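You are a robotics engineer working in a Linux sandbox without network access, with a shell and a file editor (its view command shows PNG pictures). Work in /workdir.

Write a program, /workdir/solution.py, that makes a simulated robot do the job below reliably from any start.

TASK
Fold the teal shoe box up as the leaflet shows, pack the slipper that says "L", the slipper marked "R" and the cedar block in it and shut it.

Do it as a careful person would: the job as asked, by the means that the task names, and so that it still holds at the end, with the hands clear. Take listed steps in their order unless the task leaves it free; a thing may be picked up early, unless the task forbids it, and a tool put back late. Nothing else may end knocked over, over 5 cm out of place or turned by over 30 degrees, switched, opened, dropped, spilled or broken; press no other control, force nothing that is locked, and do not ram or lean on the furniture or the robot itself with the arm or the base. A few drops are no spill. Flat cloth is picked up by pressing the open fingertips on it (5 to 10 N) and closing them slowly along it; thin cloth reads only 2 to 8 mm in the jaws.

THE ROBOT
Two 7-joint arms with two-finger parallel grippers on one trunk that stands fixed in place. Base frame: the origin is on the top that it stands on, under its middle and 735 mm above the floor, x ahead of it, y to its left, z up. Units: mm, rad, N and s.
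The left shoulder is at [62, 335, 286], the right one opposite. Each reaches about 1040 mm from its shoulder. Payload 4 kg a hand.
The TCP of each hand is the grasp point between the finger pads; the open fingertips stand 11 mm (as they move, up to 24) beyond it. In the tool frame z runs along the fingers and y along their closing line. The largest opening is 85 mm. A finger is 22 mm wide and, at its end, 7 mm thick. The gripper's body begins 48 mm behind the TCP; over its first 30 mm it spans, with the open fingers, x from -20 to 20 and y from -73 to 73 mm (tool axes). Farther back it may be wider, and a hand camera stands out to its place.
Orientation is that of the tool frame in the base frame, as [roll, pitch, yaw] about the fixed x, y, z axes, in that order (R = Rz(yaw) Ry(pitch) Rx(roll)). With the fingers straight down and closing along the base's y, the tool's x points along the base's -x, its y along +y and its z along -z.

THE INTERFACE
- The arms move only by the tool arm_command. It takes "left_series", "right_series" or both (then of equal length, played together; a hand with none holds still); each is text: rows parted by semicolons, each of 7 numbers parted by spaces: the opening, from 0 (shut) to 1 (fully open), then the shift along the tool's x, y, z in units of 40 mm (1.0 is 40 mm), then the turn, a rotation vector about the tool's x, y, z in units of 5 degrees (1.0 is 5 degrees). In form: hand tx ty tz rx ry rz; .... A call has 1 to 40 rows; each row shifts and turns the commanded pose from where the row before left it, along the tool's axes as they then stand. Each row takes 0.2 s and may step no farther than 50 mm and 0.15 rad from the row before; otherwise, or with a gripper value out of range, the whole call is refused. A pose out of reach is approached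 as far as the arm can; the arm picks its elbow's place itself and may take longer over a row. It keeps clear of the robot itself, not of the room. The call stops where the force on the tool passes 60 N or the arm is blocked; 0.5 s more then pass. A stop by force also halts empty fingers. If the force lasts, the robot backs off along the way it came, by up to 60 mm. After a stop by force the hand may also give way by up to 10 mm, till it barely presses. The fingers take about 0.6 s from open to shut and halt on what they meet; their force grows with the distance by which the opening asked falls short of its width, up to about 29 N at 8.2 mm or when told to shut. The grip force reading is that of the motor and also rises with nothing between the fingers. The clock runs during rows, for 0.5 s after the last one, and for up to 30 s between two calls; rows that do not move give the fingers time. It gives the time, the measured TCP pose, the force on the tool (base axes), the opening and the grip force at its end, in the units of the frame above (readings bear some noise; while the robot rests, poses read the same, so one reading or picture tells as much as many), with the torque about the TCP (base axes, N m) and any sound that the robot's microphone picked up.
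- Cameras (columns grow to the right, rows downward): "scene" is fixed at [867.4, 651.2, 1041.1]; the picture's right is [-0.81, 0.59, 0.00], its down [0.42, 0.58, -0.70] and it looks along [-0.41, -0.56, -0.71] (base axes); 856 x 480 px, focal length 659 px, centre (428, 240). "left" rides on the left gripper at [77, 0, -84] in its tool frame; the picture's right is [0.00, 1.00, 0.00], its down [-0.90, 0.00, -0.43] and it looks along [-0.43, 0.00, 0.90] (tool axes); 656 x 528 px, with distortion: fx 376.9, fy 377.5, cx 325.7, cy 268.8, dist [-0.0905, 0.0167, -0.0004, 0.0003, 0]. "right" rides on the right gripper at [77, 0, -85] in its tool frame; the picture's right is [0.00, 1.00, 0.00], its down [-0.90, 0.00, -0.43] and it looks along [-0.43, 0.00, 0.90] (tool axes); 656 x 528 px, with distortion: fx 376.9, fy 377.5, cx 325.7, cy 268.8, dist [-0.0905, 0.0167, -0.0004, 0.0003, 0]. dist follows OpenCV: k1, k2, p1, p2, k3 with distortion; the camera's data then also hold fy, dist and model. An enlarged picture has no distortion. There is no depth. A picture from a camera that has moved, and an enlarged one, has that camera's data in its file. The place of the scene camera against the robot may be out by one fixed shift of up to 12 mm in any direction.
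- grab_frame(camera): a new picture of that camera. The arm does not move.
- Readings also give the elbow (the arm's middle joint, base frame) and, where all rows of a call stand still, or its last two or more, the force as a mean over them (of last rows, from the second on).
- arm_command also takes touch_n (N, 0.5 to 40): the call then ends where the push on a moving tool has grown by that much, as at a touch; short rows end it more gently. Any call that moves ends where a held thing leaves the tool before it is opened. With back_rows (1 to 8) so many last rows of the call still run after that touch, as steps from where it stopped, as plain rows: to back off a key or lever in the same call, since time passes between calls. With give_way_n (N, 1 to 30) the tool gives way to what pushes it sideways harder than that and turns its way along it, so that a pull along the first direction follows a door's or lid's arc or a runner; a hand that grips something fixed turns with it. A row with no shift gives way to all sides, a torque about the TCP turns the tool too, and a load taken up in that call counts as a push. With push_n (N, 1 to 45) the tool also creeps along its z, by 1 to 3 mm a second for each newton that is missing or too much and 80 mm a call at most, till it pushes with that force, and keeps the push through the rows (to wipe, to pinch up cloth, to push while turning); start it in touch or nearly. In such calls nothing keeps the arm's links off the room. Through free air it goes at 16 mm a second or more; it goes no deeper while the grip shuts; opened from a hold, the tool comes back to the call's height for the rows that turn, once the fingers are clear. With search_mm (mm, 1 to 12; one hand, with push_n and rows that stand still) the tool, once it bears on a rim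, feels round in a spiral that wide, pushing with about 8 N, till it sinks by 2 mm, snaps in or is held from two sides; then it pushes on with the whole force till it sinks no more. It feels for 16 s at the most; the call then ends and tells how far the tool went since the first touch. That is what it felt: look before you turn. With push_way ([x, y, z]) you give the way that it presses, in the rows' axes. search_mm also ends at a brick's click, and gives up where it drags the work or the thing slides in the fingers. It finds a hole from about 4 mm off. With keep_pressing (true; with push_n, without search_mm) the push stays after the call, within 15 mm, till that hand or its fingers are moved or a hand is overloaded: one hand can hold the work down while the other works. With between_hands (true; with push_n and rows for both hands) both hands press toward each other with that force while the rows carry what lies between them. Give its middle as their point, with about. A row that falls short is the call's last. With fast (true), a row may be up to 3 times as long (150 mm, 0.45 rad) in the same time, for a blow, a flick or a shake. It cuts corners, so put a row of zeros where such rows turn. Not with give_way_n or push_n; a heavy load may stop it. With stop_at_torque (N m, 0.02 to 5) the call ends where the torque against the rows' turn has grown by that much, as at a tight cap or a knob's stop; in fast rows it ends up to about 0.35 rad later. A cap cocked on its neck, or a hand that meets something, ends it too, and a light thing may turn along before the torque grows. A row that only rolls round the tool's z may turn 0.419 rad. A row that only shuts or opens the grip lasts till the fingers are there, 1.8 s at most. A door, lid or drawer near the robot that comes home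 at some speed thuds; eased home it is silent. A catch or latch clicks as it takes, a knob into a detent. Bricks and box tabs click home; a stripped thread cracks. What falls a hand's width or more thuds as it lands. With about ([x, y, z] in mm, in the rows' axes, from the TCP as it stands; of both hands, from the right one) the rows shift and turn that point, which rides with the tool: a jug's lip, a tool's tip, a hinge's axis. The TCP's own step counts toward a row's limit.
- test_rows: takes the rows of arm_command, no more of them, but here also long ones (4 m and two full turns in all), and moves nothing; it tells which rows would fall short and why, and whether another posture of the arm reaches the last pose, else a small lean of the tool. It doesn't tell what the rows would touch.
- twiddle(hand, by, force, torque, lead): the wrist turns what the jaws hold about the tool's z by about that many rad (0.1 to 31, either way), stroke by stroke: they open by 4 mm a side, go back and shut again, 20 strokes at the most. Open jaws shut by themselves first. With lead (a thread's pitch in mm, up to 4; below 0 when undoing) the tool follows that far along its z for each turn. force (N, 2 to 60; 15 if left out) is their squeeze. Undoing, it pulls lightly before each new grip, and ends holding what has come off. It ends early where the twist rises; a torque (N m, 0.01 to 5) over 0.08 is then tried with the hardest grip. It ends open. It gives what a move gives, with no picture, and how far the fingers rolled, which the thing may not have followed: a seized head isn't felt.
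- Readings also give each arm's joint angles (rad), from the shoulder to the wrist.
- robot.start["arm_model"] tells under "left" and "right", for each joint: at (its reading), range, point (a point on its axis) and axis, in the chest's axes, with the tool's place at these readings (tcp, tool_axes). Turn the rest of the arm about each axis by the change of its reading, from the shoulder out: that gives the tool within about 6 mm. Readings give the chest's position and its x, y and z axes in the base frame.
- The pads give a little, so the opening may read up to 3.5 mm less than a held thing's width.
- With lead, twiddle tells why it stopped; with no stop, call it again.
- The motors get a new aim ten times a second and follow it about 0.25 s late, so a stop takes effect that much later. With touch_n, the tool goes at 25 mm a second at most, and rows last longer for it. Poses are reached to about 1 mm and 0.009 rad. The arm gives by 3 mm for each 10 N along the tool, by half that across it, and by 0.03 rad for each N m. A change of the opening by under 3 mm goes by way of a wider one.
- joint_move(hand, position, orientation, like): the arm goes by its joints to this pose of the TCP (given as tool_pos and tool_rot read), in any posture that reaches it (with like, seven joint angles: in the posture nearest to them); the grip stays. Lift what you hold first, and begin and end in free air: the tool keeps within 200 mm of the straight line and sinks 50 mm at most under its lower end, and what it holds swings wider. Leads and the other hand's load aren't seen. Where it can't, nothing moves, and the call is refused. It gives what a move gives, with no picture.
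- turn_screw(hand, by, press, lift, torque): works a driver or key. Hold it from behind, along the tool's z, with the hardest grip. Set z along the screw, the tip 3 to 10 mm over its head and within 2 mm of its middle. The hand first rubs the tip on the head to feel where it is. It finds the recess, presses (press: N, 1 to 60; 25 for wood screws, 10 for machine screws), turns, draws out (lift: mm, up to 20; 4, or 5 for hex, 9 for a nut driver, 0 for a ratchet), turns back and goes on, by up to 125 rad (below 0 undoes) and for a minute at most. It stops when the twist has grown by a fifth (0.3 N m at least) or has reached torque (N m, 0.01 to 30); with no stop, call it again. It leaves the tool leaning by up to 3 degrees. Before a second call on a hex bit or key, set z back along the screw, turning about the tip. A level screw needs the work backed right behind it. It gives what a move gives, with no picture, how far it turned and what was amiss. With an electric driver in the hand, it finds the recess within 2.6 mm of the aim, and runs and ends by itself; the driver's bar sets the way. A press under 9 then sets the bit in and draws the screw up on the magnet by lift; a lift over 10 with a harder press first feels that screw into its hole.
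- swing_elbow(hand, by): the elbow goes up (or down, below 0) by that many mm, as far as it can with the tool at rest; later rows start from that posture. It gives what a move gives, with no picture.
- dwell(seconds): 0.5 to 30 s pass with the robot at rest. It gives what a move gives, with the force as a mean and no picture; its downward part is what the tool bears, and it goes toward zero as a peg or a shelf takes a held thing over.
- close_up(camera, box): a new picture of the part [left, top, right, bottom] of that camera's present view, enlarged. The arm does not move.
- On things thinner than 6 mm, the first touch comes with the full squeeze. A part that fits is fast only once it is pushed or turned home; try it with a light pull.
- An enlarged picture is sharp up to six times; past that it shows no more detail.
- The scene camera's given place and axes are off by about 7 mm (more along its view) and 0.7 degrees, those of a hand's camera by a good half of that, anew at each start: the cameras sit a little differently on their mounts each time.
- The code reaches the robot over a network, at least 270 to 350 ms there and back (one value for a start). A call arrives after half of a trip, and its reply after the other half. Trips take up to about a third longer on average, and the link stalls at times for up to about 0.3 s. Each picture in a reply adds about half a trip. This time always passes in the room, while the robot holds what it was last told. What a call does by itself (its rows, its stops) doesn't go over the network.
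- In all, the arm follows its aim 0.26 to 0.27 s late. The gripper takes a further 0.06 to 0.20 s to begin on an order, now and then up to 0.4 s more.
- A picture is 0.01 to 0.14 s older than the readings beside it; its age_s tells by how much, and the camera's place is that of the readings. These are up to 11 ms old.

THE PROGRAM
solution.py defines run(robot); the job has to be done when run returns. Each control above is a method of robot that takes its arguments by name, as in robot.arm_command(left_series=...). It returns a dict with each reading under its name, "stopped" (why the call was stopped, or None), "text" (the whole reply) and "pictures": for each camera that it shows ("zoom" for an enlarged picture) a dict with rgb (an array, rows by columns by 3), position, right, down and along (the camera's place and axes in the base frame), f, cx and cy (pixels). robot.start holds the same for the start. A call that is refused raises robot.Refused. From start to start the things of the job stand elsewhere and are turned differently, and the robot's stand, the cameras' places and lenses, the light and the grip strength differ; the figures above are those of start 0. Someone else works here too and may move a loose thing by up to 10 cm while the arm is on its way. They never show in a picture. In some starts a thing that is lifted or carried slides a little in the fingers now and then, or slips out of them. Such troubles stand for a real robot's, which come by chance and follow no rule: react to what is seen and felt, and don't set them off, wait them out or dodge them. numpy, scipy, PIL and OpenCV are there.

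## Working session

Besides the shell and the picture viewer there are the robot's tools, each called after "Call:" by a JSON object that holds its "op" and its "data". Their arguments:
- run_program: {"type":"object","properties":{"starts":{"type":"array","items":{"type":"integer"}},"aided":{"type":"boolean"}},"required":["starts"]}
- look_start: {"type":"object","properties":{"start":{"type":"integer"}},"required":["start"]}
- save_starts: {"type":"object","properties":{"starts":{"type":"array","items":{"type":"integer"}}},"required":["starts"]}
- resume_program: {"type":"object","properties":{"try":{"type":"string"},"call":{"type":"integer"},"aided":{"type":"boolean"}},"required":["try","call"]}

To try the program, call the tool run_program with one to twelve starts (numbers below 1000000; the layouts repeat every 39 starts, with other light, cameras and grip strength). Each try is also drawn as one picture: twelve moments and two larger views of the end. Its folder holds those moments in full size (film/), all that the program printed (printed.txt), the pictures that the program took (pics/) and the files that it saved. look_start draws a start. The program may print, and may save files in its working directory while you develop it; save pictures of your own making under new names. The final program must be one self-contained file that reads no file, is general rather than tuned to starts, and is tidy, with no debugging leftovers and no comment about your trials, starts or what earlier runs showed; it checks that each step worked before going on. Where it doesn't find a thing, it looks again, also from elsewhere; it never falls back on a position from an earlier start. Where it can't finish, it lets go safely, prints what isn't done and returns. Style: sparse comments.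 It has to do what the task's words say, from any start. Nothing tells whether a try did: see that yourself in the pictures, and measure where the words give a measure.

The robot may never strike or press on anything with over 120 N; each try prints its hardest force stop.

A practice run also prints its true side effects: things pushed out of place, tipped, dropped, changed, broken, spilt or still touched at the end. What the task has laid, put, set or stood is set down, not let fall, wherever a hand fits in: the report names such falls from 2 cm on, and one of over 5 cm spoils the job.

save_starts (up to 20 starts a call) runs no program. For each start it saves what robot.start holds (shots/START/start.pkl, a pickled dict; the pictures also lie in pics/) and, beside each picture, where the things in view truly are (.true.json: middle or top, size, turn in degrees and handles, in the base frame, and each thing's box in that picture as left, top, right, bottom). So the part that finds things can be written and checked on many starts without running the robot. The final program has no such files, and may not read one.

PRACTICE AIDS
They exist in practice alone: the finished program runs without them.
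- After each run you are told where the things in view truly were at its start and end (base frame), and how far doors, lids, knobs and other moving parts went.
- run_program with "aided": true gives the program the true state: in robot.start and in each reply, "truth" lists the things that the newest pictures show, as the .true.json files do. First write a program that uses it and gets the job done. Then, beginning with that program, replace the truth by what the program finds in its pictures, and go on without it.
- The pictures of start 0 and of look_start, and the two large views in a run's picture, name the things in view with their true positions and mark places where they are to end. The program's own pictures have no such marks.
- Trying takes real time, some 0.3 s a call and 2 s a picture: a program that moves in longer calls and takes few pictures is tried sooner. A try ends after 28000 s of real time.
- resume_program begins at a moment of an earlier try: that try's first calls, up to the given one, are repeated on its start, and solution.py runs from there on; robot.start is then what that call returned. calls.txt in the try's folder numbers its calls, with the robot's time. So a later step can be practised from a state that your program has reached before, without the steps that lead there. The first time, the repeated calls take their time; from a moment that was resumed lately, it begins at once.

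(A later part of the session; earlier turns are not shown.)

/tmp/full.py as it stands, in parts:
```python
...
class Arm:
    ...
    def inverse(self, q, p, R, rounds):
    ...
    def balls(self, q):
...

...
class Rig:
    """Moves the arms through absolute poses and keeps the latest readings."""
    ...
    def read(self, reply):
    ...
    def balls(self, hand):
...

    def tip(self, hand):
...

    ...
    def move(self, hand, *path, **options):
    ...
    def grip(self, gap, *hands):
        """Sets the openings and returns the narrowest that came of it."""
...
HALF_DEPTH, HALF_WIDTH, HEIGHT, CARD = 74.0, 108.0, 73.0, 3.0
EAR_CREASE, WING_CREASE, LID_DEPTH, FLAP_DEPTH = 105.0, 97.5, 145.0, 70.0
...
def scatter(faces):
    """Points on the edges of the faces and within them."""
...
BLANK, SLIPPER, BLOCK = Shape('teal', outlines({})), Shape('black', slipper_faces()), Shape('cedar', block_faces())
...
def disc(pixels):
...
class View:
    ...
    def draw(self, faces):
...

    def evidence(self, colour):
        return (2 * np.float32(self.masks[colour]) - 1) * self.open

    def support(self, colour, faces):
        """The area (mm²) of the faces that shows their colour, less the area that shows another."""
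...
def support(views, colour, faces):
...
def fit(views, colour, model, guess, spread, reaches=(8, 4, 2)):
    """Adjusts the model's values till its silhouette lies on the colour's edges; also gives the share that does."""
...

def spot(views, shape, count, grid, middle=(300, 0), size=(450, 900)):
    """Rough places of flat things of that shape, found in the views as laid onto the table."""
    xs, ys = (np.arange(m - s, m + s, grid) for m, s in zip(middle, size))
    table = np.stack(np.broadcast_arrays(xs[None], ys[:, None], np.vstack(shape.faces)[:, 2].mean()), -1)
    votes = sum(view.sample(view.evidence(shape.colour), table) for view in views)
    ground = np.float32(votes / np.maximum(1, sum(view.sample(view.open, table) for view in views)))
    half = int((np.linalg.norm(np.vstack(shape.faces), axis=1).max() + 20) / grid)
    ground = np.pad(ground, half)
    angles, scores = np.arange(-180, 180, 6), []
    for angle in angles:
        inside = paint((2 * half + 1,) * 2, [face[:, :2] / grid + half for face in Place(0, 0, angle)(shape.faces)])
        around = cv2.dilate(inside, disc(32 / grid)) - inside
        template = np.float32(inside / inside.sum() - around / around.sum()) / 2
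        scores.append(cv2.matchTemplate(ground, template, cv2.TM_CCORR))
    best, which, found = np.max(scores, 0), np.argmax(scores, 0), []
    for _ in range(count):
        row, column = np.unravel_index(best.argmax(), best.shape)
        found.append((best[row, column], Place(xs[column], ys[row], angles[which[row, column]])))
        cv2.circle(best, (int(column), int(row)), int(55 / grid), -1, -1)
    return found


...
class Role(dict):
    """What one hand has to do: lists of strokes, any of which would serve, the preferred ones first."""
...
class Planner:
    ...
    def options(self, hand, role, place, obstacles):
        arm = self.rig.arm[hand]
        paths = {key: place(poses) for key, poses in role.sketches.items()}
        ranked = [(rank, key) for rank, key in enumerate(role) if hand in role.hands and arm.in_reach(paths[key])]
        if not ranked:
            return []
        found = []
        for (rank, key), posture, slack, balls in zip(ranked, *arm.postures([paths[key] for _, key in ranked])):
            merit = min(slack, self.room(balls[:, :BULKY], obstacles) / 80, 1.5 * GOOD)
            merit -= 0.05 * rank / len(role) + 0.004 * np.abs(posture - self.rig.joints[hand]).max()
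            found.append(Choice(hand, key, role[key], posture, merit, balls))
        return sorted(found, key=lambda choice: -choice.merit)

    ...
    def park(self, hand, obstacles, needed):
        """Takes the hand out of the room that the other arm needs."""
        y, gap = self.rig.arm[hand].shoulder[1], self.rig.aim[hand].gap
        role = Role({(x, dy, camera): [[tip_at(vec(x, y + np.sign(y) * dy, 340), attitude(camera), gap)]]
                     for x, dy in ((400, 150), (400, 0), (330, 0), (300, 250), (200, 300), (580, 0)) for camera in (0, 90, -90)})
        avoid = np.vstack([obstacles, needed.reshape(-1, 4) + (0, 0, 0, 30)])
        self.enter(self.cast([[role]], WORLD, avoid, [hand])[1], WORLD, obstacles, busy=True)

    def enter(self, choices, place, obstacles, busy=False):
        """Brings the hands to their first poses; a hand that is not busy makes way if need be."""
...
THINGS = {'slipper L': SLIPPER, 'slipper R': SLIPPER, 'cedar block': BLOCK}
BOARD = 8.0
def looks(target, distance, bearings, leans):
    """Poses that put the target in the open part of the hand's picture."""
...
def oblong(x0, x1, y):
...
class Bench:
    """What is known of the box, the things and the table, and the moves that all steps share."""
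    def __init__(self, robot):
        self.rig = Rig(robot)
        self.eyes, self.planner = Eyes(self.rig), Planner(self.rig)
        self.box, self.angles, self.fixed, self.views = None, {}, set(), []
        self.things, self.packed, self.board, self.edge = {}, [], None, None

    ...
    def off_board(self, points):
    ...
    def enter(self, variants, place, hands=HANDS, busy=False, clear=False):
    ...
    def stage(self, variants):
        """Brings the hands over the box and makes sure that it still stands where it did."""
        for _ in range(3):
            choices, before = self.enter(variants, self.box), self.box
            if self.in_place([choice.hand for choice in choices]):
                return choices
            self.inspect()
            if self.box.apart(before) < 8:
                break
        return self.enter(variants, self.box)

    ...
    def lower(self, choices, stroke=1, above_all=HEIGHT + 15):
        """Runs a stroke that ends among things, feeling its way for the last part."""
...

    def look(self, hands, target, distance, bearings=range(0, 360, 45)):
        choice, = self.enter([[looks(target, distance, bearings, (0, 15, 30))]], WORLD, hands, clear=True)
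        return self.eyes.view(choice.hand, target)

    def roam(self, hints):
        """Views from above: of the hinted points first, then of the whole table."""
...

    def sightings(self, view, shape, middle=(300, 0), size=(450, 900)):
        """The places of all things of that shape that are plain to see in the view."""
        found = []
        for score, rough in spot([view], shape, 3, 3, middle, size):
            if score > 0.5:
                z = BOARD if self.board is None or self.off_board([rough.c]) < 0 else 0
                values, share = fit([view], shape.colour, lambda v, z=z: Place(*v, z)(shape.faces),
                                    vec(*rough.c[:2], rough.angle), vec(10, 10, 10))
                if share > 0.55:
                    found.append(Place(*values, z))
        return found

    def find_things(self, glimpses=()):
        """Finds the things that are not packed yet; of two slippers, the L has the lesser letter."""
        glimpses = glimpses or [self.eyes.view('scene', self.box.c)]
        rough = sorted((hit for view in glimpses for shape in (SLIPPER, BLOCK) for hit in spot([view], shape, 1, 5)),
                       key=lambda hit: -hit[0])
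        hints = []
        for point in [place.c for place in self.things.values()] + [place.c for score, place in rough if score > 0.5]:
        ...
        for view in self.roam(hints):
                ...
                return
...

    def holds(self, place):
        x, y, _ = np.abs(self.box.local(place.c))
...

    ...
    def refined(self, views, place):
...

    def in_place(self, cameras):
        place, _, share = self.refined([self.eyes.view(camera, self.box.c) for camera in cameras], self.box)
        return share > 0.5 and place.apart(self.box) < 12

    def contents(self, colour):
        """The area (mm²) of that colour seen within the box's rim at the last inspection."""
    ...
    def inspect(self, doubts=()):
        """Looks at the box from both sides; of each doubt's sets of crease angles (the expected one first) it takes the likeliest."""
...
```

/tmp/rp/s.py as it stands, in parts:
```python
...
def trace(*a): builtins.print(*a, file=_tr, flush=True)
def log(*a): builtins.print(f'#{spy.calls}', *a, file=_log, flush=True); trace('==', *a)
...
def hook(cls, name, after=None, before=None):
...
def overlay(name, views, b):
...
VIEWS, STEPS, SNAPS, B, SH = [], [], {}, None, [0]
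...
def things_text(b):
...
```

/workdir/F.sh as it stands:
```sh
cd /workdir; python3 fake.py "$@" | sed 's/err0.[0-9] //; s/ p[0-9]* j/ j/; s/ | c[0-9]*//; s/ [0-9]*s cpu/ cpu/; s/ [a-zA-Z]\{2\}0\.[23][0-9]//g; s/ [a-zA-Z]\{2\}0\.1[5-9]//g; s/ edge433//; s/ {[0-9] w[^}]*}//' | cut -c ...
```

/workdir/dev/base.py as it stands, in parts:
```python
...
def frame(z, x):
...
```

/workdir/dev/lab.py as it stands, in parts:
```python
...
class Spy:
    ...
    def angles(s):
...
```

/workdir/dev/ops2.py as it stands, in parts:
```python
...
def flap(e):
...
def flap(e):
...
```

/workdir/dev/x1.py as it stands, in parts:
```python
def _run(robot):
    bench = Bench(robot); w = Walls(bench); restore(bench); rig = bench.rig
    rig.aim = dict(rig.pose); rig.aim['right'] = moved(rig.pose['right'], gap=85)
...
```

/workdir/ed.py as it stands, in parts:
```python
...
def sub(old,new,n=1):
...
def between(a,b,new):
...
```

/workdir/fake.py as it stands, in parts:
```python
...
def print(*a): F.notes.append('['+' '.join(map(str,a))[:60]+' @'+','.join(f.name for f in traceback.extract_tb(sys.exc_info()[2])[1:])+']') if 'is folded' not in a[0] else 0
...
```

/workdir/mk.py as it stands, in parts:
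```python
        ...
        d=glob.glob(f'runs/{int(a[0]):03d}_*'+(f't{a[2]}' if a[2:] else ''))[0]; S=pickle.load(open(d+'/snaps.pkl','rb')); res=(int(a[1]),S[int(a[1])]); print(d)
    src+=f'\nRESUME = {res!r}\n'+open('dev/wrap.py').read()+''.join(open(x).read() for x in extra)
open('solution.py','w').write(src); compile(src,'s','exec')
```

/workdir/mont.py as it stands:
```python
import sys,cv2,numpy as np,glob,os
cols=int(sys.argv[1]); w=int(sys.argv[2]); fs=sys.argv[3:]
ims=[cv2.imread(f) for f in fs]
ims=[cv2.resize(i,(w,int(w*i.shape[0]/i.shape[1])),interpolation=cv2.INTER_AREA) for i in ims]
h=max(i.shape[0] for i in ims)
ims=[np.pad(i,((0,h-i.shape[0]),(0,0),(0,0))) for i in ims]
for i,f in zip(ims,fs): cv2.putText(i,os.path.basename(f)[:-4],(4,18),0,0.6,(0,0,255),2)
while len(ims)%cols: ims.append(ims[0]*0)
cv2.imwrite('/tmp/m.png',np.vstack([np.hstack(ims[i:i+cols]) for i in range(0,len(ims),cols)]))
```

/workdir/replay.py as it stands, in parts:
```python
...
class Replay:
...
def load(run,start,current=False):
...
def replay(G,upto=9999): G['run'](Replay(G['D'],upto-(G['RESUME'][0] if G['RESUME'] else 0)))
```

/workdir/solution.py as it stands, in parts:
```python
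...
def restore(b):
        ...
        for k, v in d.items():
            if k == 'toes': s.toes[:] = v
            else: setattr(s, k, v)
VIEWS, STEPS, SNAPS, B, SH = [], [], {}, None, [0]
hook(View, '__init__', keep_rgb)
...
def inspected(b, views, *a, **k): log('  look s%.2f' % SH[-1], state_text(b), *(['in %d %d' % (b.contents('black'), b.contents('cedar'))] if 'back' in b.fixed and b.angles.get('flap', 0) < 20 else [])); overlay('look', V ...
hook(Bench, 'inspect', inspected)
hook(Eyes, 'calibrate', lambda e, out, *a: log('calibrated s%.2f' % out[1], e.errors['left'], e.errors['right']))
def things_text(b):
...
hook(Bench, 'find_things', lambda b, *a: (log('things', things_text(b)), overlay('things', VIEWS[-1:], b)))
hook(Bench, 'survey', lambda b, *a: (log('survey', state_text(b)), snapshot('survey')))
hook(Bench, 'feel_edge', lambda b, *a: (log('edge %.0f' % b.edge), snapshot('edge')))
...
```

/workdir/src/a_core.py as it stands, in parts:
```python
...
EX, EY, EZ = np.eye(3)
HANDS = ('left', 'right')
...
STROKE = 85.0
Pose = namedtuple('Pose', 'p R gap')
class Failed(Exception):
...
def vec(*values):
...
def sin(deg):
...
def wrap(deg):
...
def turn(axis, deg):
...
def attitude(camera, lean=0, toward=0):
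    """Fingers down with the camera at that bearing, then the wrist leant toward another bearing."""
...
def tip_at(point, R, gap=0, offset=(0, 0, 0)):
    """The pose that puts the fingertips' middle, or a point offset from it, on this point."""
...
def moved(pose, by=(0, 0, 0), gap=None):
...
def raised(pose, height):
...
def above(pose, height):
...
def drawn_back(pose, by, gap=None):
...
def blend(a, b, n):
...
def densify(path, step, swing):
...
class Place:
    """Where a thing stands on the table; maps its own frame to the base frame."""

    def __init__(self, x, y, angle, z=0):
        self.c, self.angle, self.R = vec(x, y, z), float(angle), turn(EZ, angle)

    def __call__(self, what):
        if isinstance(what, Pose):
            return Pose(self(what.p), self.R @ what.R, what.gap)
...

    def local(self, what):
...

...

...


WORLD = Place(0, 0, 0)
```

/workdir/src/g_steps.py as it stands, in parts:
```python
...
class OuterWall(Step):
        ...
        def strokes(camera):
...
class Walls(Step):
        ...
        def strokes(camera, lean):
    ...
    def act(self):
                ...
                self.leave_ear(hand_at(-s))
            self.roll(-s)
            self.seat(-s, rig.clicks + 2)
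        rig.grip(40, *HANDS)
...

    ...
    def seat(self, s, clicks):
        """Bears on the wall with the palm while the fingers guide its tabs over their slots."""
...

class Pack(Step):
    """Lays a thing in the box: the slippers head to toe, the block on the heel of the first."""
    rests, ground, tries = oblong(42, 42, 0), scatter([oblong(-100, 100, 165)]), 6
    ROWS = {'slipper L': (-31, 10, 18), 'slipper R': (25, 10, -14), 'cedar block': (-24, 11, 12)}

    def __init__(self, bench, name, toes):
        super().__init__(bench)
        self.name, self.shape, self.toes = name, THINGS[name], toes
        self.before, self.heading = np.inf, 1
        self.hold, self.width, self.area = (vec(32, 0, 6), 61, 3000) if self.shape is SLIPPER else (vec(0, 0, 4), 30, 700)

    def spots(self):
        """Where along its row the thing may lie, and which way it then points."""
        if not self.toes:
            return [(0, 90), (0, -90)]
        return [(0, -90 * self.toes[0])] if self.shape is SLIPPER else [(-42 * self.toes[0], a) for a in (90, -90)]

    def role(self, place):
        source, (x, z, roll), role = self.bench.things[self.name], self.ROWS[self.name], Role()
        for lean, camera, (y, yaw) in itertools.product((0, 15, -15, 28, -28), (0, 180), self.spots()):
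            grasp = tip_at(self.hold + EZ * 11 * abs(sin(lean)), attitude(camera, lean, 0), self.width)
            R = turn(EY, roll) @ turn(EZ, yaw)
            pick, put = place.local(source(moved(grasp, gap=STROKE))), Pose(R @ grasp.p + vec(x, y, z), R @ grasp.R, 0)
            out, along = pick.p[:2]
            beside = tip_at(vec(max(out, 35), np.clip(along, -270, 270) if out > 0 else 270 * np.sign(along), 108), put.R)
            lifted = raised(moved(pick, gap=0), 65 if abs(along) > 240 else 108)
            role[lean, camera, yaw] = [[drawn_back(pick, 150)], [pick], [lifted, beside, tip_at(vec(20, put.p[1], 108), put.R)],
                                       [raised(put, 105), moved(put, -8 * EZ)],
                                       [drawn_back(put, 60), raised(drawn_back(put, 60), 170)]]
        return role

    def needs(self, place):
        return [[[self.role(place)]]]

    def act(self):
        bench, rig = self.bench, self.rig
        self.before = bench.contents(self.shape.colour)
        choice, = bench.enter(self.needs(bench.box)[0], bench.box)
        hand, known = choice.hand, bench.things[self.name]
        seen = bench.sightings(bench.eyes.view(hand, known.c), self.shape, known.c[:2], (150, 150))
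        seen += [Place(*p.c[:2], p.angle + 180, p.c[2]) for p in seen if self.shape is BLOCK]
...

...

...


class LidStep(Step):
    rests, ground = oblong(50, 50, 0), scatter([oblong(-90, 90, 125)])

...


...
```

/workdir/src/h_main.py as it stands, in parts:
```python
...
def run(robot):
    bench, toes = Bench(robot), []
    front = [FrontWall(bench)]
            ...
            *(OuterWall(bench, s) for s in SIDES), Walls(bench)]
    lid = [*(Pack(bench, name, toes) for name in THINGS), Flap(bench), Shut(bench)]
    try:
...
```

```bash
cd /workdir && cat > /tmp/a.py <<'EOF'
exec(open('/workdir/replay.py').read())
G=load(56,25); R=Replay(G['D']); np.set_printoptions(precision=2,suppress=True,linewidth=200)
arm=G['Arm'](R.start,'left'); print(arm.range.T)
Rot=G['Rotation']; Pose=G['Pose']
for i in (219,238,257,278):
    a=R.rec[i-1][2]; n,k,r=R.rec[i]
    q=np.array([a['left_joint angles']]); p=np.array(a['left_tool_pos']); M=Rot.from_euler('xyz',a['left_tool_rot']).as_matrix()
    print(i,'from',q[0],a['left_elbow']); rows=[list(map(float,x.split())) for x in k['left_series'].split(';')]
    for j,row in enumerate(rows):
        p=p+M@np.array(row[1:4])*40; M=M@Rot.from_rotvec(np.radians(np.array(row[4:])*5)).as_matrix()
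        q,e=arm.inverse(q,p[None],M[None],5)
        if j%5==4 or j==len(rows)-1: print('   ',j+1,q[0],arm.balls(q)[0,2,:3].round())
    print('  real',np.array(r['left_joint angles']),r['left_elbow'],[l for l in r['text'].split('\n') if 'reach' in l])
EOF
python3 /tmp/a.py
```

```text
[[-3.05 -2.2  -3.05  0.03 -3.05 -2.04 -3.05]
 [ 3.05  2.2   3.05  2.53  3.05  2.04  3.05]]
219 from [-1.25  0.6  -0.29  2.21  0.46  0.38  2.31] [127.7, 559.2, 632.8]
    5 [-1.36  0.49 -0.57  2.15  0.39  0.66  2.63] [ 95. 524. 658.]
    10 [-1.29  0.57 -0.77  2.08  0.46  0.83  2.96] [115. 546. 643.]
    15 [-1.14  0.68 -0.93  1.99  0.54  1.02  3.27] [161. 570. 617.]
    20 [-0.95  0.8  -1.06  1.87  0.63  1.21  3.59] [226. 578. 583.]
    25 [-0.75  0.92 -1.17  1.74  0.73  1.4   3.96] [296. 561. 547.]
    30 [-0.49  0.94 -1.21  1.73  0.72  1.4   3.93] [352. 497. 539.]
    35 [-0.14  0.95 -1.18  1.67  0.66  1.35  3.67] [395. 386. 535.]
  real [-0.89  1.57 -1.97  1.84  1.15  2.05  3.06] [315.4, 666.7, 294.4] ['left hand out of reach, approached as far as the arm can: row 22 (row 22: joint 6, 7 at its end (1 is at the shoulder); short by 6.0 mm and 0.07 rad)']
238 from [-1.59  0.75 -0.8   2.2   1.    0.62  1.77] [46.3, 614.7, 599.6]
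    5 [-1.68  0.71 -1.09  2.13  0.81  0.87  2.18] [ 23. 599. 608.]
    10 [-1.52  0.84 -1.24  2.07  0.82  1.07  2.56] [ 66. 638. 573.]
    15 [-1.3   0.96 -1.34  1.98  0.84  1.27  2.93] [142. 661. 534.]
    20 [-1.05  1.06 -1.42  1.86  0.87  1.46  3.31] [233. 652. 496.]
    25 [-0.8   1.15 -1.49  1.73  0.94  1.64  3.74] [318. 613. 462.]
    30 [-0.54  1.16 -1.5   1.72  0.91  1.62  3.73] [384. 536. 459.]
    35 [-0.19  1.15 -1.46  1.66  0.86  1.53  3.48] [433. 413. 464.]
  real [-0.89  1.56 -1.97  1.83  1.15  2.05  3.06] [308.1, 666.1, 298.3] ['left hand out of reach, approached as far as the arm can: row 22 (row 22: joint 6, 7 at its end (1 is at the shoulder); short by 8.0 mm and 0.087 rad)']
257 from [-1.24  0.6  -0.26  2.21  0.4   0.37 -0.8 ] [132.8, 556.5, 632.0]
    5 [-1.06  0.39 -0.23  2.25  0.27  0.48 -1.21] [132. 471. 676.]
    10 [-0.5   0.34  0.06  2.28  0.27  0.51 -2.14] [182. 403. 682.]
    15 [-0.07  0.4   0.25  2.16  0.19  0.69 -2.96] [223. 348. 674.]
    20 [ 0.17  0.5   0.38  1.96  0.02  0.92 -3.59] [261. 302. 654.]
    25 [ 0.31  0.61  0.5   1.76 -0.18  1.14 -4.17] [293. 263. 630.]
    30 [ 0.57  0.6   0.48  1.77 -0.27  1.17 -4.52] [264. 207. 633.]
    34 [ 0.78  0.62  0.44  1.7  -0.34  1.2  -4.76] [239. 160. 626.]
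  real [ 0.67  1.54  2.04  1.78 -1.08  2.05 -3.06] [397.1, 79.1, 293.0] ['left hand out of reach, approached as far as the arm can: row 25 (row 25: joint 6, 7 at its end (1 is at the shoulder); short by 6.0 mm and 0.052 rad)']
278 from [-1.37  0.63 -0.44  2.22  0.66  0.42  2.12] [99.0, 569.7, 628.7]
    5 [-1.24  0.42 -0.46  2.25  0.47  0.52  1.75] [110. 492. 671.]
    10 [-0.68  0.37 -0.19  2.26  0.44  0.54  0.83] [172. 428. 679.]
    15 [-0.27  0.42 -0.03  2.11  0.35  0.74  0.03] [224. 381. 670.]
    20 [-0.02  0.53  0.09  1.88  0.17  0.97 -0.59] [272. 339. 649.]
    25 [ 0.13  0.64  0.21  1.63 -0.02  1.18 -1.16] [312. 302. 622.]
    30 [ 0.37  0.63  0.19  1.65 -0.11  1.19 -1.49] [293. 245. 625.]
    34 [ 0.58  0.65  0.15  1.61 -0.17  1.21 -1.72] [275. 194. 621.]
  real [ 0.58  0.65  0.15  1.6  -0.17  1.22 -1.71] [274.7, 193.3, 618.8] []
```

```bash
cd /workdir && cat ed.py && cat > /tmp/e.py <<'EOF'
exec(open('/workdir/ed.py').read())
sub('''    """Where a thing stands on the table; maps its own frame to the base frame."""

    def __init__(self, x, y, angle, z=0):
        self.c, self.angle, self.R = vec(x, y, z), float(angle), turn(EZ, angle)

    def __call__(self, what):
''','''    """Where a thing stands; maps its own frame to the base frame."""

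    def __init__(self, x, y, angle, z=0, slope=0):
        self.c, self.angle, self.R = vec(x, y, z), float(angle), turn(EZ, angle) @ turn(EY, slope)

    def __call__(self, what):
        if isinstance(what, Place):
            place = Place(0, 0, self.angle + what.angle)
            place.c, place.R = self(what.c), self.R @ what.R
            return place
''')
sub('WORLD = Place(0, 0, 0)\n','WORLD, TABLE = Place(0, 0, 0), Place(300, 0, 0)\n')
between('def spot(views','    votes = ','''def spot(views, shape, count, grid, plane=TABLE, size=(450, 900)):
    """Rough places of flat things of that shape, each with its score, found in the views as laid onto the plane."""
    xs, ys = (np.arange(-s, s, grid) for s in size)
    table = plane(np.stack(np.broadcast_arrays(xs[None], ys[:, None], np.vstack(shape.faces)[:, 2].mean()), -1))
''')
sub('''        found.append((best[row, column], Place(xs[column], ys[row], angles[which[row, column]])))
        cv2.circle(best, (int(column), int(row)), int(55 / grid), -1, -1)
    return found
''','''        found.append((best[row, column], plane(Place(xs[column], ys[row], angles[which[row, column]]))))
        cv2.circle(best, (int(column), int(row)), int(55 / grid), -1, -1)
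    return found


def pinpoint(views, shape, rough, freedoms=3):
    """The exact place of a thing: within its plane, or with five freedoms also in height and slope."""
    values, share = fit(views, shape.colour, lambda v: rough(Place(*v))(shape.faces), np.zeros(freedoms), 10)
    return rough(Place(*values)), share
''')
sub('''    def evidence(self, colour):''','''    def without(self, mask):
        self.open &= 1 - cv2.dilate(mask, disc(9))
        return self

    def evidence(self, colour):''')
between('    def sightings(self','    def find_things','''    def sightings(self, view, shape, plane=TABLE, size=(450, 900)):
        """The places of all things of that shape that are plain to see in the view."""
        roughs = [rough for score, rough in spot([view], shape, 3, 3, plane, size) if score > 0.5]
        fits = [pinpoint([view], shape, self.grounded(rough) if plane is TABLE else rough) for rough in roughs]
        return [place for place, share in fits if share > 0.55]

    def grounded(self, place):
        return place(Place(0, 0, 0, BOARD * (self.board is None or self.off_board([place.c]) < 0)))

''')
sub('''    def holds(self, place):''','''    def find_stray(self, name):
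        """Finds a thing that has fallen into the box, across the top of a side wall, or against another thing."""
        shape, source = THINGS[name], self.things[name].c
        others = {**self.things, **{packed: self.box(place) for packed, place in self.packed.items()}}
        faces = [face for known, place in others.items() if known != name for face in place(THINGS[known].faces)]
        wall = self.box(Place(0, np.sign(self.box.local(source)[1]) * EAR_CREASE, 90, HEIGHT + 2))
        views = [self.look(HANDS, wall.c, 360, [wall.angle + b for b in bearings], leans)
                 for bearings, leans in (((0, -20), (20, 12)), ((180, 200), (20, 12)), ((-90, -45, -135, 0, 180), (10, 0)))]
        views += itertools.islice(self.roam([source]), 1)
        *near, far = [view.without(view.draw(faces)) for view in views]
        slopes = range(-60, 61, 10) if shape is SLIPPER else ()
        hits = [(*spot(near, shape, 1, 3, wall(Place(0, 0, 0, 0, slope)), (170, 150))[0], near) for slope in slopes]
        hits = [hit for hit in hits if np.linalg.norm(wall.local(hit[1].c)[::2]) < 76]
        hits += [(score, self.grounded(rough), some) for some in (near, [far]) for score, rough in spot(some, shape, 1, 3)]
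        score, rough, some = max(hits, key=lambda hit: hit[0] + 0.15 * (hit[2] is near))
        if score < 0.3:
            raise Failed(f'the {name} is not to be seen')
        self.things[name] = pinpoint(some, shape, rough, 5 if rough.c[2] > 2 * BOARD else 3)[0]

    def holds(self, place):''')
sub('''    def look(self, hands, target, distance, bearings=range(0, 360, 45)):
        choice, = self.enter([[looks(target, distance, bearings, (0, 15, 30))]], WORLD, hands, clear=True)''','''    def look(self, hands, target, distance, bearings=range(0, 360, 45), leans=(0, 15, 30)):
        choice, = self.enter([[looks(target, distance, bearings, leans)]], WORLD, hands, clear=True)''')
sub('self.things, self.packed, self.board, self.edge = {}, [], None, None','self.things, self.packed, self.board, self.edge = {}, {}, None, None')
sub('''            if self.in_place([choice.hand for choice in choices]):''','''            if self.in_place([self.eyes.view(choice.hand, self.box.c) for choice in choices]):''')
sub('''    def in_place(self, cameras):
        place, _, share = self.refined([self.eyes.view(camera, self.box.c) for camera in cameras], self.box)''','''    def in_place(self, views):
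        place, _, share = self.refined(views, self.box)''')
sub('''            self.roll(-s)
            self.seat(-s, rig.clicks + 2)''','''            heard = rig.clicks
            self.roll(-s)
            self.seat(-s, heard + 2)''')
between('class Pack(Step)','class LidStep','''class Pack(Step):
    """Lays a thing in the box: the slippers head to toe in two rows, the block on the heel of the one at the back."""
    rests, ground, tries = oblong(42, 42, 0), scatter([oblong(-100, 100, 165)]), 7

    def __init__(self, bench, name):
        super().__init__(bench)
        self.name, self.shape = name, THINGS[name]
        self.before, self.laid, self.astray = 0, None, False
        self.hold, self.width, self.area = (vec(32, 0, 6), 61, 3000) if self.shape is SLIPPER else (vec(0, 0, 4), 30, 700)

    def spots(self):
        """Where in the box the thing may lie, and how far the hand rolls to fit in beside it."""
        if not self.bench.packed:
            return [Place(-31, 0, a, 10) for a in (90, -90)], 18
        first = min(self.bench.packed.values(), key=lambda place: place.c[0])
        toe = np.sign(sin(first.angle))
        if self.shape is BLOCK:
            return [Place(-24, -42 * toe, a, 11) for a in (90, -90)], 12
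        x, roll = (25, -14) if first.c[0] < 0 else (-31, 18)
        return [Place(x, 0, -90 * toe, 10)], roll

    def role(self, place):
        source, (spots, roll), role = self.bench.things[self.name], self.spots(), Role()
        for lean, camera, (k, goal) in itertools.product((0, 15, -15, 28, -28), (0, 180), enumerate(spots)):
            grasp = tip_at(self.hold + EZ * 11 * abs(sin(lean)), attitude(camera, lean, 0), self.width)
            R = turn(EY, roll) @ goal.R
            pick, put = place.local(source(moved(grasp, gap=self.width + 24))), Pose(R @ grasp.p + goal.c, R @ grasp.R, 0)
            out, along = pick.p[:2]
            beside = tip_at(vec(max(out, 35), np.clip(along, -270, 270) if out > 0 else 270 * np.sign(along), 108), put.R)
            lifted = moved(pick, EZ * (58 if abs(along) > 240 else 100), 0)
            role[lean, camera, k] = [[drawn_back(pick, 150, STROKE)], [pick], [lifted],
                                     [*blend(lifted, beside, 2), tip_at(vec(20, put.p[1], 108), put.R)],
                                     [raised(put, 105), moved(put, -8 * EZ)], [drawn_back(put, 60), raised(drawn_back(put, 60), 170)]]
        return role

    def needs(self, place):
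        return [[[self.role(place)]]]

    def act(self):
        bench, rig = self.bench, self.rig
        self.before, self.laid = bench.contents(self.shape.colour), None
        choice = self.pick()
        hand, (lift, carry, put, leave) = choice.hand, bench.box(choice.strokes[2:])
        stopped = rig.move(hand, *lift, *carry, step=30, carrying=True)
        if not stopped:
            view = bench.eyes.view(hand, bench.box.c)
            if self.tried > 1 or bench.in_place([view.without(view.masks[self.shape.colour])]):
                rig.move(hand, *put, step=10, touch_n=3, carrying=True)
        self.astray = rig.pose[hand].gap < 10
        if self.astray:
            raise Failed('it slipped out of the fingers')
        if stopped or rig.tip(hand)[2] > HEIGHT - 12:
            rig.move(hand, above(rig.aim[hand], 108), *([] if stopped else carry[::-1]), *lift, step=30, carrying=True)
            raise Failed(stopped or 'it does not go into the box')
        rig.grip(min(STROKE, rig.pose[hand].gap + 9), hand)
        rig.move(hand, *(moved(pose, gap=rig.aim[hand].gap) for pose in leave))
        self.laid = self.spots()[0][choice.key[2]]

    def pick(self):
        bench, rig, shape = self.bench, self.rig, self.shape
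        choice, = bench.enter(self.needs(bench.box)[0], bench.box)
        hand, known = choice.hand, bench.things[self.name]
        if not self.astray:
            seen = bench.sightings(bench.eyes.view(hand, known.c), shape, known, (150, 150))
            seen += [place(Place(0, 0, 180)) for place in seen if shape is BLOCK]
            if not seen or min(map(known.apart, seen)) > 40:
                raise Failed('it is not where it was')
            known = bench.things[self.name] = min(seen, key=known.apart)
            choice = choice._replace(strokes=self.role(bench.box)[choice.key][:3] + choice.strokes[3:])
        bench.lower([choice], above_all=120 if self.astray else 60)
        if bench.eyes.view(hand, known.c).support(shape.colour, known(shape.faces)) <= 0 and self.tried < 3:
            rig.move(hand, *bench.box(choice.strokes[0]))
            raise Failed('it is not between the fingers')
        if not self.width - 18 < rig.grip(0, hand) < self.width + 12:
            raise Failed('the fingers missed it')
        return choice

    def review(self):
        bench = self.bench
        bench.inspect()
        if not self.laid or bench.contents(self.shape.colour) < self.before + self.area:
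            self.laid = self.seek()
        if self.laid:
            bench.packed[self.name] = self.laid
            del bench.things[self.name]

    def seek(self):
        """Finds the thing anew; gives its place in the box if it lies there out of the way of the wings and the flap."""
        bench = self.bench
        self.astray = self.astray or bool(self.laid)
        if not self.astray:
            with suppress(Failed):
                return bench.find_things()
        self.astray = True
        bench.find_stray(self.name)
        place = bench.things[self.name]
        points = bench.box.local(np.vstack(place(self.shape.faces)))
        x, y, z = points[points[:, 2] > 12].T
        if bench.holds(place) and z.max() < HEIGHT - 5 and (self.tried > 3 or x.max() < 66 and np.abs(y).max() < 94):
            return Place(*bench.box.local(place.c)[:2], place.angle - bench.box.angle)
        return None

    def done(self):
        return self.name in self.bench.packed


''')
sub('bench, toes = Bench(robot), []','bench = Bench(robot)')
sub('Pack(bench, name, toes)','Pack(bench, name)')
sub('''        role = Role({(x, dy, camera): [[tip_at(vec(x, y + np.sign(y) * dy, 340), attitude(camera), gap)]]
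                     for x, dy in ((400, 150), (400, 0), (330, 0), (300, 250), (200, 300), (580, 0)) for camera in (0, 90, -90)})''',
'''        stands = (400, 150, 340), (400, 0, 340), (330, 0, 340), (300, 250, 340), (200, 300, 340), (580, 0, 340), (370, 20, 520)
        role = Role({(x, dy, camera): [[tip_at(vec(x, y + np.sign(y) * dy, z), attitude(camera), gap)]]
                     for x, dy, z in stands for camera in (0, 90, -90)})''')
sub('''            merit -= 0.05 * rank / len(role) + 0.004 * np.abs(posture - self.rig.joints[hand]).max()
''','''            across = max(0, (-np.sign(arm.shoulder[1]) * balls[..., 1]).max() - 200)
            merit -= 0.05 * rank / len(role) + 0.004 * np.abs(posture - self.rig.joints[hand]).max() + min(across / 1000, 0.07)
''')
EOF
python3 /tmp/e.py; cat fake.py; grep -n "packed\|toes" src/*.py | cut -c1-150
```

```text
import glob
def sub(old,new,n=1):
    fs=[f for f in sorted(glob.glob('/workdir/src/*.py')) if old in open(f).read()]
    assert len(fs)==1,(old,fs); t=open(fs[0]).read(); assert n==0 or t.count(old)==n,(old,t.count(old)); open(fs[0],'w').write(t.replace(old,new))
def between(a,b,new):
    fs=[f for f in sorted(glob.glob('/workdir/src/*.py')) if a in open(f).read()]
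    assert len(fs)==1,(a,fs); t=open(fs[0]).read(); assert t.count(a)==1,(a,t.count(a)); i=t.index(a); j=t.index(b,i+1) if b else len(t); open(fs[0],'w').write(t[:i]+new+t[j:])
import pickle,sys,json,glob,time,traceback,os
os.environ['OMP_NUM_THREADS']=os.environ['OPENBLAS_NUM_THREADS']='1'
open('/tmp/full.py','w').write(''.join(open(f).read() for f in sorted(glob.glob('/workdir/src/*.py'))))
exec(compile(''.join(open(f).read() for f in sorted(glob.glob('/workdir/src/*.py'))),'/tmp/full.py','exec'))
cv2.setNumThreads(1)
np.set_printoptions(precision=1, suppress=True, linewidth=200)
EDGE=dict(enumerate([510,440,450,515,450,540,465,505,440,495,510,445,500,515,455,505,485,348,410,500,475,465,460,450,500,470,455,495,510,445,460,505,445,445,510,505,740,505,390]))
def truth(s):
    T={}
    for f in glob.glob(f'/workdir/shots/{s}/pics/*.true.json'):
        for t in json.load(open(f))['things']: T[t['name'],tuple(t.get('centre',()))]=t
    return list(T.values())
class Fake:
    class Refused(Exception): pass
    def __init__(s,n):
        s.start=pickle.load(open(f'/workdir/shots/{n}/start.pkl','rb')); s.edge=EDGE[n]; T=truth(n)
        r=Rig(s); s.arm=r.arm; s.q=dict(r.joints); s.cmd=dict(r.aim); s.calls=s.pics=s.jumps=0; s.t=0; s.width=None; s.held={}; s.notes=[]; s.force=0; s.low=0; s.tag=''; s.transit=False; s.inside=0
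        b=[t for t in T if t['name']=='teal shoe box'][0]; s.box=Place(*b['centre'][:2],b['yaw']-90); s.angles={}
        s.things=[(SLIPPER if t['name']=='slipper' else BLOCK,Place(*t['centre'][:2],t['yaw'],8)) for t in T if t['name'] in('slipper','cedar block')]
        if len(s.things)<3: s.things.append((BLOCK,Place(*(s.things[0][1].c[:2]+(5,150)),20,8)))
        s.board=[Place(*t['centre'][:2],t['yaw']) for t in T if 'board' in t['name']]
    def note(s,n,v=0):
        if v>-4 and v: return
        n+='/'+','.join(f.name for f in traceback.extract_stack() if f.filename=='/tmp/full.py' and f.name not in('run','carry_out','act','play','move','enter'))
        for i,o in enumerate(s.notes):
            if o.startswith(n+':'): s.notes[i]=n+':%d'%min(v,int(o.split(':')[-1])); return
        s.notes.append(n+':%d'%v)
    def reply(s,stopped=None):
        r={'stopped':stopped,'text':'heard: click' if s.width==9.5 else ''}
        for h in HANDS:
            p,R,_,_=s.arm[h].forward(s.q[h][None]); g=s.cmd[h].gap
            if g>s.held.get(h,0): s.held.pop(h,None)
            r.update({h+'_tool_pos':p[0],h+'_tool_rot':Rotation.from_matrix(R[0]).as_euler('xyz'),h+'_width':max(g,s.held.get(h,0),s.width or 0),h+'_contact_force':s.box.R[:,0]*3,h+'_joint angles':s.q[h]})
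        return r
    def check(s):
        B={h:s.arm[h].balls(s.q[h][None])[0] for h in HANDS}
        if clearance(*B.values())<0: s.note(f'ARMS@{s.tag}',clearance(*B.values()))
        for h in HANDS:
            s.low=min(s.low,(B[h][:,1]-B[h][:,3]).min()) if s.tag else 0
            if clearance(B[h],FIXTURES)<0: s.note(f'FIX@{s.tag}',clearance(B[h],FIXTURES))
            if (np.minimum(s.q[h]-s.arm[h].range[:,0],s.arm[h].range[:,1]-s.q[h])).min()<0: s.note(f'LIM@{s.tag}')
            if s.transit and s.angles.get('back',0)>60 and 'shut' not in s.tag:
                P=scatter(s.box(outlines(s.angles)))
                if clearance(B[h],np.c_[P,P[:,0]*0])<0: s.note(f'LID@{s.tag}',clearance(B[h],np.c_[P,P[:,0]*0]))
    def arm_command(s,left_series=None,right_series=None,**o):
        rows={h:np.array([r.split() for r in t.split(';')],float) for h,t in zip(HANDS,(left_series,right_series)) if t}
        n=max(map(len,rows.values())); s.calls+=1; s.t+=1+.2*n; assert n<=40
        for i in range(n):
            for h,R in rows.items():
                r=R[i]; c=s.cmd[h]; assert np.linalg.norm(r[1:4])<=1.25 and np.linalg.norm(np.radians(5*r[4:]))<=.15
                c=s.cmd[h]=Pose(c.p+c.R@r[1:4]*40,c.R@Rotation.from_rotvec(np.radians(5*r[4:])).as_matrix(),r[0]*85)
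                s.q[h]=s.arm[h].inverse(s.q[h][None],c.p[None],c.R[None],3)[0][0]
            if i%2: s.check()
        return s.reply('touch' if o.get('touch_n')==5 and c.p[0]-6<s.edge else None)
    def joint_move(s,hand,position,orientation,like):
        R=Rotation.from_euler('xyz',orientation).as_matrix(); q,e=s.arm[hand].inverse(np.array([like]),np.array([position]),R[None],15)
        if e[0]>.01: s.note('refused@'+s.tag); raise s.Refused
        q0=s.q[hand]; s.calls+=1; s.t+=2+np.abs(q[0]-q0).max(); s.jumps+=np.abs(q[0]-q0).max()>.1
        for t in np.linspace(0,1,8): s.q[hand]=q0+t*(q[0]-q0); s.check()
        s.cmd[hand]=Pose(vec(*position),R,s.cmd[hand].gap); return s.reply()
    def grab_frame(s,camera):
        p=dict(s.start['pictures'][camera]); p.pop('dist',None); s.pics+=1
        if camera!='scene':
            c=s.cmd[camera]; p.update(position=c.p+c.R@vec(77,0,-85),right=c.R[:,1],down=c.R@vec(-cos(25.5),0,-sin(25.5)),along=c.R@vec(-sin(25.5),0,cos(25.5)))
        im=np.full(p['rgb'].shape,170,np.uint8); A=np.array([p[k] for k in('right','down','along')]).T
        for col,faces in [((50,110,110),s.box(outlines(s.angles)))]+[((20,20,20) if sh is SLIPPER else (140,90,75),pl(sh.faces)) for sh,pl in s.things]:
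            for f in faces:
                n=unit(np.cross(f,np.roll(f,-1,0)).sum(0)); f=f+1.5*n*np.sign(n@(p['position']-f[0]))
                L=(f-p['position'])@A; cv2.fillPoly(im,[np.int32(8*np.clip(L[:,:2]/np.maximum(L[:,2:],5)*p['f']+[p['cx']-.5,p['cy']-.5],-5000,5000))],col,shift=3)
        p['rgb']=im; return {'pictures':{camera:p}}
def wrap_(cls,name,after=None,before=None):
    f=getattr(cls,name)
    def g(self,*a,**k):
        if before: before(self,*a,**k)
        out=f(self,*a,**k)
        if after: after(self,*a,**k)
        return out
    setattr(cls,name,g)
def both(**k): return {(n.replace('_',' '),s):v for n,v in k.items() for s in SIDES}
RESULT={FrontWall:lambda s:{'front':89,**both(front_ear=-38)},BackEars:lambda s:both(back_ear=87),FrontEar:lambda s:{('front ear',s.side):87},InnerWalls:lambda s:both(top=81,inner=6),OuterWall:lambda s:{('outer',s.side):15,('top',s.side):74},
  Walls:lambda s:{'back':85.4,'lid':-8,**both(outer=90,top=90,inner=90)},Pack:lambda s:{},Flap:lambda s:{'flap':33,'lid':-2},Shut:lambda s:{'flap':88,'lid':92,**both(wing=89)}}
def pre(s):
    F.tag=s.name; F.notes.append('%s%.2f'%(s.name[0]+s.name.split()[-1][0],min(s.bench.planner.cast(v,s.bench.box)[0] for v in s.needs(s.bench.box))))
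    F.width=s.width if isinstance(s,Pack) else 9.5 if isinstance(s,Walls) else 3
    if isinstance(s,Pack): F.src=s.bench.things[s.name]
def post(s):
    F.angles.update(RESULT[type(s)](s)); F.width=None; F.tag='after '+s.name
    if isinstance(s,Pack): F.things.remove(min(F.things,key=lambda t:np.linalg.norm(t[1].c-F.src.c))); F.inside+=5000
for c in RESULT: wrap_(c,'act',post,pre)
def shifted(b,hand,gap=0,height=0):
    if F.tag=='shift': F.box=b.box; F.notes.append('->(%d,%d,%d)'%(*b.box.c[:2],b.box.angle)); F.width=None
wrap_(Bench,'release',shifted); wrap_(Bench,'shift',None,lambda b,p:F.__dict__.update(tag='shift',width=3))
wrap_(Planner,'enter',lambda *a,**k:setattr(F,'transit',False),lambda *a,**k:setattr(F,'transit',True))
wrap_(Bench,'feel_edge',lambda b:F.notes.append('edge%d'%b.edge))
wrap_(Bench,'survey',lambda b:F.notes.append('err%.1f'%b.box.apart(F.box)))
_print=print
Bench.contents=lambda b,c:F.inside
Walls.back_is_up=lambda s,h:True
def short(A): return ' '.join((k if isinstance(k,str) else ''.join(w[0] for w in k[0].split())+'+-'[k[1]<0])+'=%d'%v for k,v in A.items())
def checked(b,*a):
    bad={k:v for k,v in b.angles.items() if abs(v-F.angles.get(k,0))>8 and k[0] not in('top','inner')}
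    if bad or b.box.apart(F.box)>4: F.notes.append('{%.0f %s}'%(b.box.apart(F.box),short(bad)))
wrap_(Bench,'inspect',checked)
def print(*a): F.notes.append('['+' '.join(map(str,a))[:60]+' @'+','.join(f.name for f in traceback.extract_tb(sys.exc_info()[2])[1:])+']') if 'is folded' not in a[0] else 0
def one(n):
    global F
    F=Fake(n); t=time.process_time(); b=F.box
    try: run(F)
    except Exception: F.notes.append(traceback.format_exc(limit=-3))
    return f'{n} ({b.c[0]:.0f},{b.c[1]:.0f},{b.angle:.0f}) '+' '.join(F.notes)+f' | c{F.calls} p{F.pics} j{F.jumps} {F.t:.0f}s cpu{time.process_time()-t:.0f} y{F.low:.0f}'
if __name__=='__main__':
    with multiprocessing.Pool(2) as p:
        for l in p.imap(one,list(map(int,sys.argv[1:]))): _print(l,flush=True)
src/f_bench.py:30:        self.things, self.packed, self.board, self.edge = {}, {}, None, None
src/f_bench.py:118:        role = front_pinches((35, -35), *((52, 36) if self.packed else (34, 50)))
src/f_bench.py:190:        """Finds the things that are not packed yet; of two slippers, the L has the lesser letter."""
src/f_bench.py:197:        wanted, found = [name for name in THINGS if name not in self.packed], {}
src/f_bench.py:210:        raise Failed('not all things to be packed are to be seen')
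src/f_bench.py:215:        others = {**self.things, **{packed: self.box(place) for packed, place in self.packed.items()}}
src/g_steps.py:453:        if not self.bench.packed:
src/g_steps.py:455:        first = min(self.bench.packed.values(), key=lambda place: place.c[0])
src/g_steps.py:524:            bench.packed[self.name] = self.laid
src/g_steps.py:544:        return self.name in self.bench.packed
src/h_main.py:74:        print('The box is folded, packed and shut.')
```

```bash
cd /workdir && python3 - <<'EOF'
t=open('dev/wrap.py').read()
t=t.replace("""            if k == 'toes': s.toes[:] = v
            else: setattr(s, k, v)""","""            setattr(s, k, v)
    b.packed = b.packed if isinstance(b.packed, dict) else {n: Place(-31, 0, 90) for n in b.packed}""")
t=t.replace("hook(Bench, 'survey',","hook(Bench, 'find_stray', lambda b, o, n: (log('stray', things_text(b), 'in box', b.box.local(b.things[n].c), 'tilt %.0f' % np.degrees(np.arccos(min(1, b.things[n].R[2, 2]))), [(b.box.local(vec(*t['centre'])), t['tilt']) for t in spy.things[-3:] if t['name'] in n]), overlay('stray', VIEWS[-4:], b)))\nhook(Bench, 'survey',")
t=t.replace("hook(Bench, 'inspect', inspected)","hook(Bench, 'inspect', inspected)\nhook(View, 'support', lambda v, out, c, faces: c != 'teal' and trace('   support %.0f of %.0f' % (out, (v.draw(faces) & v.open).sum() * v.grain ** 2)))")
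open('dev/wrap.py','w').write(t)
t=open('fake.py').read()
open('fake.py','w').write(t)
EOF
cat > dev/drop.py <<'EOF'

_mv = Rig.move
def _move(rig, hand, *path, **o):
    if DROPS and o.get('carrying') and o.get('step') == 30 and len(path) == 4:
        y = DROPS.pop(0)
        if y is not None:
            P = densify([rig.aim[hand], *path], 3, 0.05); k = min(range(len(P) // 3, len(P)), key=lambda i: abs(abs(B.box.local(P[i].p)[1]) - y))
            _mv(rig, hand, *P[:k + 1][::-5][::-1], **o); rig.grip(85, hand); log('DROPPED at', y)
            _mv(rig, hand, moved(rig.aim[hand], 70 * EZ)); rig.grip(0, hand); return 'the held thing left the tool'
    return _mv(rig, hand, *path, **o)
Rig.move = _move
def _stop(s): raise StopIteration
EOF
echo "Flap.act = lambda s: next(iter(()))" > dev/noflap.py
python3 mk.py 56 228 8 dev/noflap.py; sh F.sh 8 12 25 22
```

```text
runs/056_start8
8 (299,-83,-9) ->(355,-90,9) ->(345,0,0) j2 cpu18 y-504
12 (318,-258,9) ->(365,-90,10) ->(335,-105,4) j4 cpu16 y-635
25 (325,164,1) ->(345,90,-9) ->(335,-45,5) j3 cpu14 y-435
22 (258,83,20) ->(345,30,0) ->(345,90,-9) ->(335,-45,5) j3 cpu22 y-439
```

Call:
{"op": "resume_program", "data": {"try": "056_start8", "call": 228, "aided": true}}

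```text
start 8: the program ran to its end; ended at 785 s after 128 calls; force stops 0; side effects: none; picture: runs/057_start8/film.png
truly, at the start (base frame, mm): teal shoe box middle [299.0, -83.0, 2.0], turned 81.0 degrees; slipper middle [334.0, 324.0, 25.0], turned 178.0 degrees; teal shoe box inside top [295.0, -82.0, 3.0], turned 81.0 degrees; slipper middle [339.0, 418.0, 25.0], turned 175.0 degrees; cedar block middle [201.0, 378.0, 17.0], turned 91.0 degrees; teal shoe box right front ear middle [428.0, 38.0, 2.0], turned to -0.0 degrees (shut 90.0, open 0.0); teal shoe box right outer wall middle [321.0, 61.0, 2.0], turned to 0.0 degrees (shut 90.0, open 0.0); teal shoe box right wall top middle [327.0, 100.0, 2.0], turned to 0.0 degrees (shut 90.0, open 0.0); teal shoe box right inner wall middle [333.0, 139.0, 2.0], turned to 0.0 degrees (shut 90.0, open 0.0); teal shoe box front wall middle [408.0, -99.0, 2.0], turned to 0.0 degrees (shut 90.0, open 0.0); white work board middle [291.0, 373.0, 4.0], turned 87.0 degrees; teal shoe box right back ear middle [212.0, 71.0, 2.0], turned to 0.0 degrees (shut 90.0, open 0.0); teal shoe box back wall middle [189.0, -66.0, 2.0], turned to -0.0 degrees (shut 90.0, open 0.0); teal shoe box right lid wing middle [99.0, 74.0, 2.0], turned to 0.0 degrees (shut 90.0, open 0.0); teal shoe box left front ear middle [386.0, -236.0, 2.0], turned to -0.0 degrees (shut 90.0, open 0.0); teal shoe box left outer wall middle [277.0, -226.0, 2.0], turned to 0.0 degrees (shut 90.0, open 0.0)
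truly, at the end (base frame, mm): teal shoe box middle [357.0, -62.0, 2.0], turned 105.0 degrees; slipper middle [355.0, 76.0, 67.0], turned 103.0 degrees; teal shoe box inside top [353.0, -63.0, 3.0], turned 105.0 degrees; slipper middle [339.0, 418.0, 25.0], turned 175.0 degrees; cedar block middle [201.0, 378.0, 17.0], turned 91.0 degrees; teal shoe box tuck flap middle [265.0, -86.0, 251.0], turned to -0.0 degrees (shut 90.0, open 0.0); teal shoe box lid middle [273.0, -84.0, 147.0], turned to -0.5 degrees (shut 90.0, open 0.0); teal shoe box right lid wing middle [242.0, 37.0, 148.0], turned to 0.1 degrees (shut 90.0, open 0.0); teal shoe box left wall top middle [383.0, -164.0, 74.0], turned to 94.7 degrees (shut 90.0, open 0.0); teal shoe box right wall top middle [330.0, 40.0, 74.0], turned to 94.3 degrees (shut 90.0, open 0.0); teal shoe box back wall middle [282.0, -82.0, 38.0], turned to 85.5 degrees (shut 90.0, open 0.0); teal shoe box front wall middle [429.0, -43.0, 38.0], turned to 88.1 degrees (shut 90.0, open 0.0); teal shoe box left inner wall middle [382.0, -160.0, 38.0], turned to 84.7 degrees (shut 90.0, open 0.0); teal shoe box right inner wall middle [331.0, 36.0, 38.0], turned to 85.1 degrees (shut 90.0, open 0.0); teal shoe box right outer wall middle [329.0, 43.0, 38.0], turned to 89.6 degrees (shut 90.0, open 0.0); teal shoe box right back ear middle [288.0, 29.0, 39.0], turned to 89.6 degrees (shut 90.0, open 0.0)
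truly, parts that move: teal shoe box right front ear turns from 90 (shut) to 0 (open) degrees: -0 at the start, -78.8 to 167.3 on the way, 89.6 at the end; teal shoe box right outer wall turns from 90 (shut) to 0 (open) degrees: 0 at the start, 0 to 90 on the way, 89.6 at the end; teal shoe box right wall top turns from 90 (shut) to 0 (open) degrees: 0 at the start, 0 to 155.3 on the way, 94.3 at the end; teal shoe box right inner wall turns from 90 (shut) to 0 (open) degrees: 0 at the start, 0 to 106.3 on the way, 85.1 at the end; teal shoe box front wall turns from 90 (shut) to 0 (open) degrees: 0 at the start, 0 to 162.1 on the way, 88.1 at the end; teal shoe box right back ear turns from 90 (shut) to 0 (open) degrees: 0 at the start, 0 to 170.6 on the way, 89.6 at the end; teal shoe box back wall turns from 90 (shut) to 0 (open) degrees: -0 at the start, -0.4 to 90.5 on the way, 85.5 at the end; teal shoe box right lid wing turns from 90 (shut) to 0 (open) degrees: 0 at the start, 0 to 0.1 on the way, 0.1 at the end
slipper L: it is not where it was
slipper L: a hand met something on its way down
slipper L: a hand met something on its way down
slipper L: it is out of reach
slipper L: it is out of reach
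slipper L: it is out of reach
Stopped, as 7 attempts have failed. Not done: slipper L, slipper R, cedar block, tuck flap, shutting the lid.
```

```bash
cd /workdir && grep -v "look" runs/057_start8/log.txt | cut -c1-250 | head -12; grep -A7 "SLIPPER L 1" runs/057_start8/trace.txt | cut -c1-170; python3 mont.py 1 1600 $(ls runs/057_start8/v*stray.jpg | head -1)
```

```text
#234 535s SLIPPER L 1
#237 PRINT slipper L: it is not where it was @act:1568,pick:1593
#265 stray L(342,41,78.8) e(39,-6,21) R(339,418,-181.5) e(-0,0,-4) k(200,378,-89.1) e(0,1,-180) in box [ 13.3 103.8   0. ] tilt 0 [(array([ 35.8, 135.8,  67. ]), 50), (array([104.3, 469.3,  25. ]), 0)]
#265 595s SLIPPER L 2
#268 PRINT slipper L: a hand met something on its way down @act:1568,pick:1596,lower:877
#286 stray L(333,56,71.4) e(27,-15,31) R(339,418,-181.5) e(-0,0,-4) k(200,378,-89.1) e(0,1,-180) in box [  7.5 120.4   0. ] tilt 0 [(array([ 34.5, 134.7,  67. ]), 50), (array([105.1, 468.7,  25. ]), 0)]
#286 639s SLIPPER L 3
#289 PRINT slipper L: a hand met something on its way down @act:1568,pick:1596,lower:877
#305 stray L(174,826,-63.3) e(439,-35,-122) R(339,418,-181.5) e(-0,0,-4) k(200,378,-89.1) e(0,1,-180) in box [ 48.3 905.5   0. ] tilt 0 [(array([ 34.4, 133.8,  67. ]), 50), (array([105.2, 468.8,  25. ]), 0)]
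#305 673s SLIPPER L 4
#305 PRINT slipper L: it is out of reach @act:1568,pick:1587,enter:850,enter:775
#321 stray L(170,830,-63.6) e(444,-32,-121) R(339,418,-181.5) e(-0,0,-4) k(200,378,-89.1) e(0,1,-180) in box [ 46.2 909.7   0. ] tilt 0 [(array([ 34.7, 133.8,  67. ]), 50), (array([105.6, 468.7,  25. ]), 0)]
== 535s SLIPPER L 1
   enter [('left', (-15, 180, 0), 0.27)]
   enter [('right', (400, 0, 0), 0.29)]
235 540s arm_c act,pick,enter,enter,park,enter,travel r [ -24.3 -270.7  338.9] g85.3 F[ 0.6 -0.1 -0.3]  
236 543s arm_c act,pick,enter,enter,travel l [ 83.7 376.2 169.6] g84.7 F[ 0.2 -0.1 -0.3]  
== PRINT slipper L: it is not where it was @act:1568,pick:1593
238 545s arm_c withdraw,grip l [ 83.7 376.  169.7] g84.7 F[-0.4  1.  -0.2]  
239 547s arm_c withdraw l [ 96.6 373.  218.1] g84.7 F[-0.5  0.8  0.6]  
```

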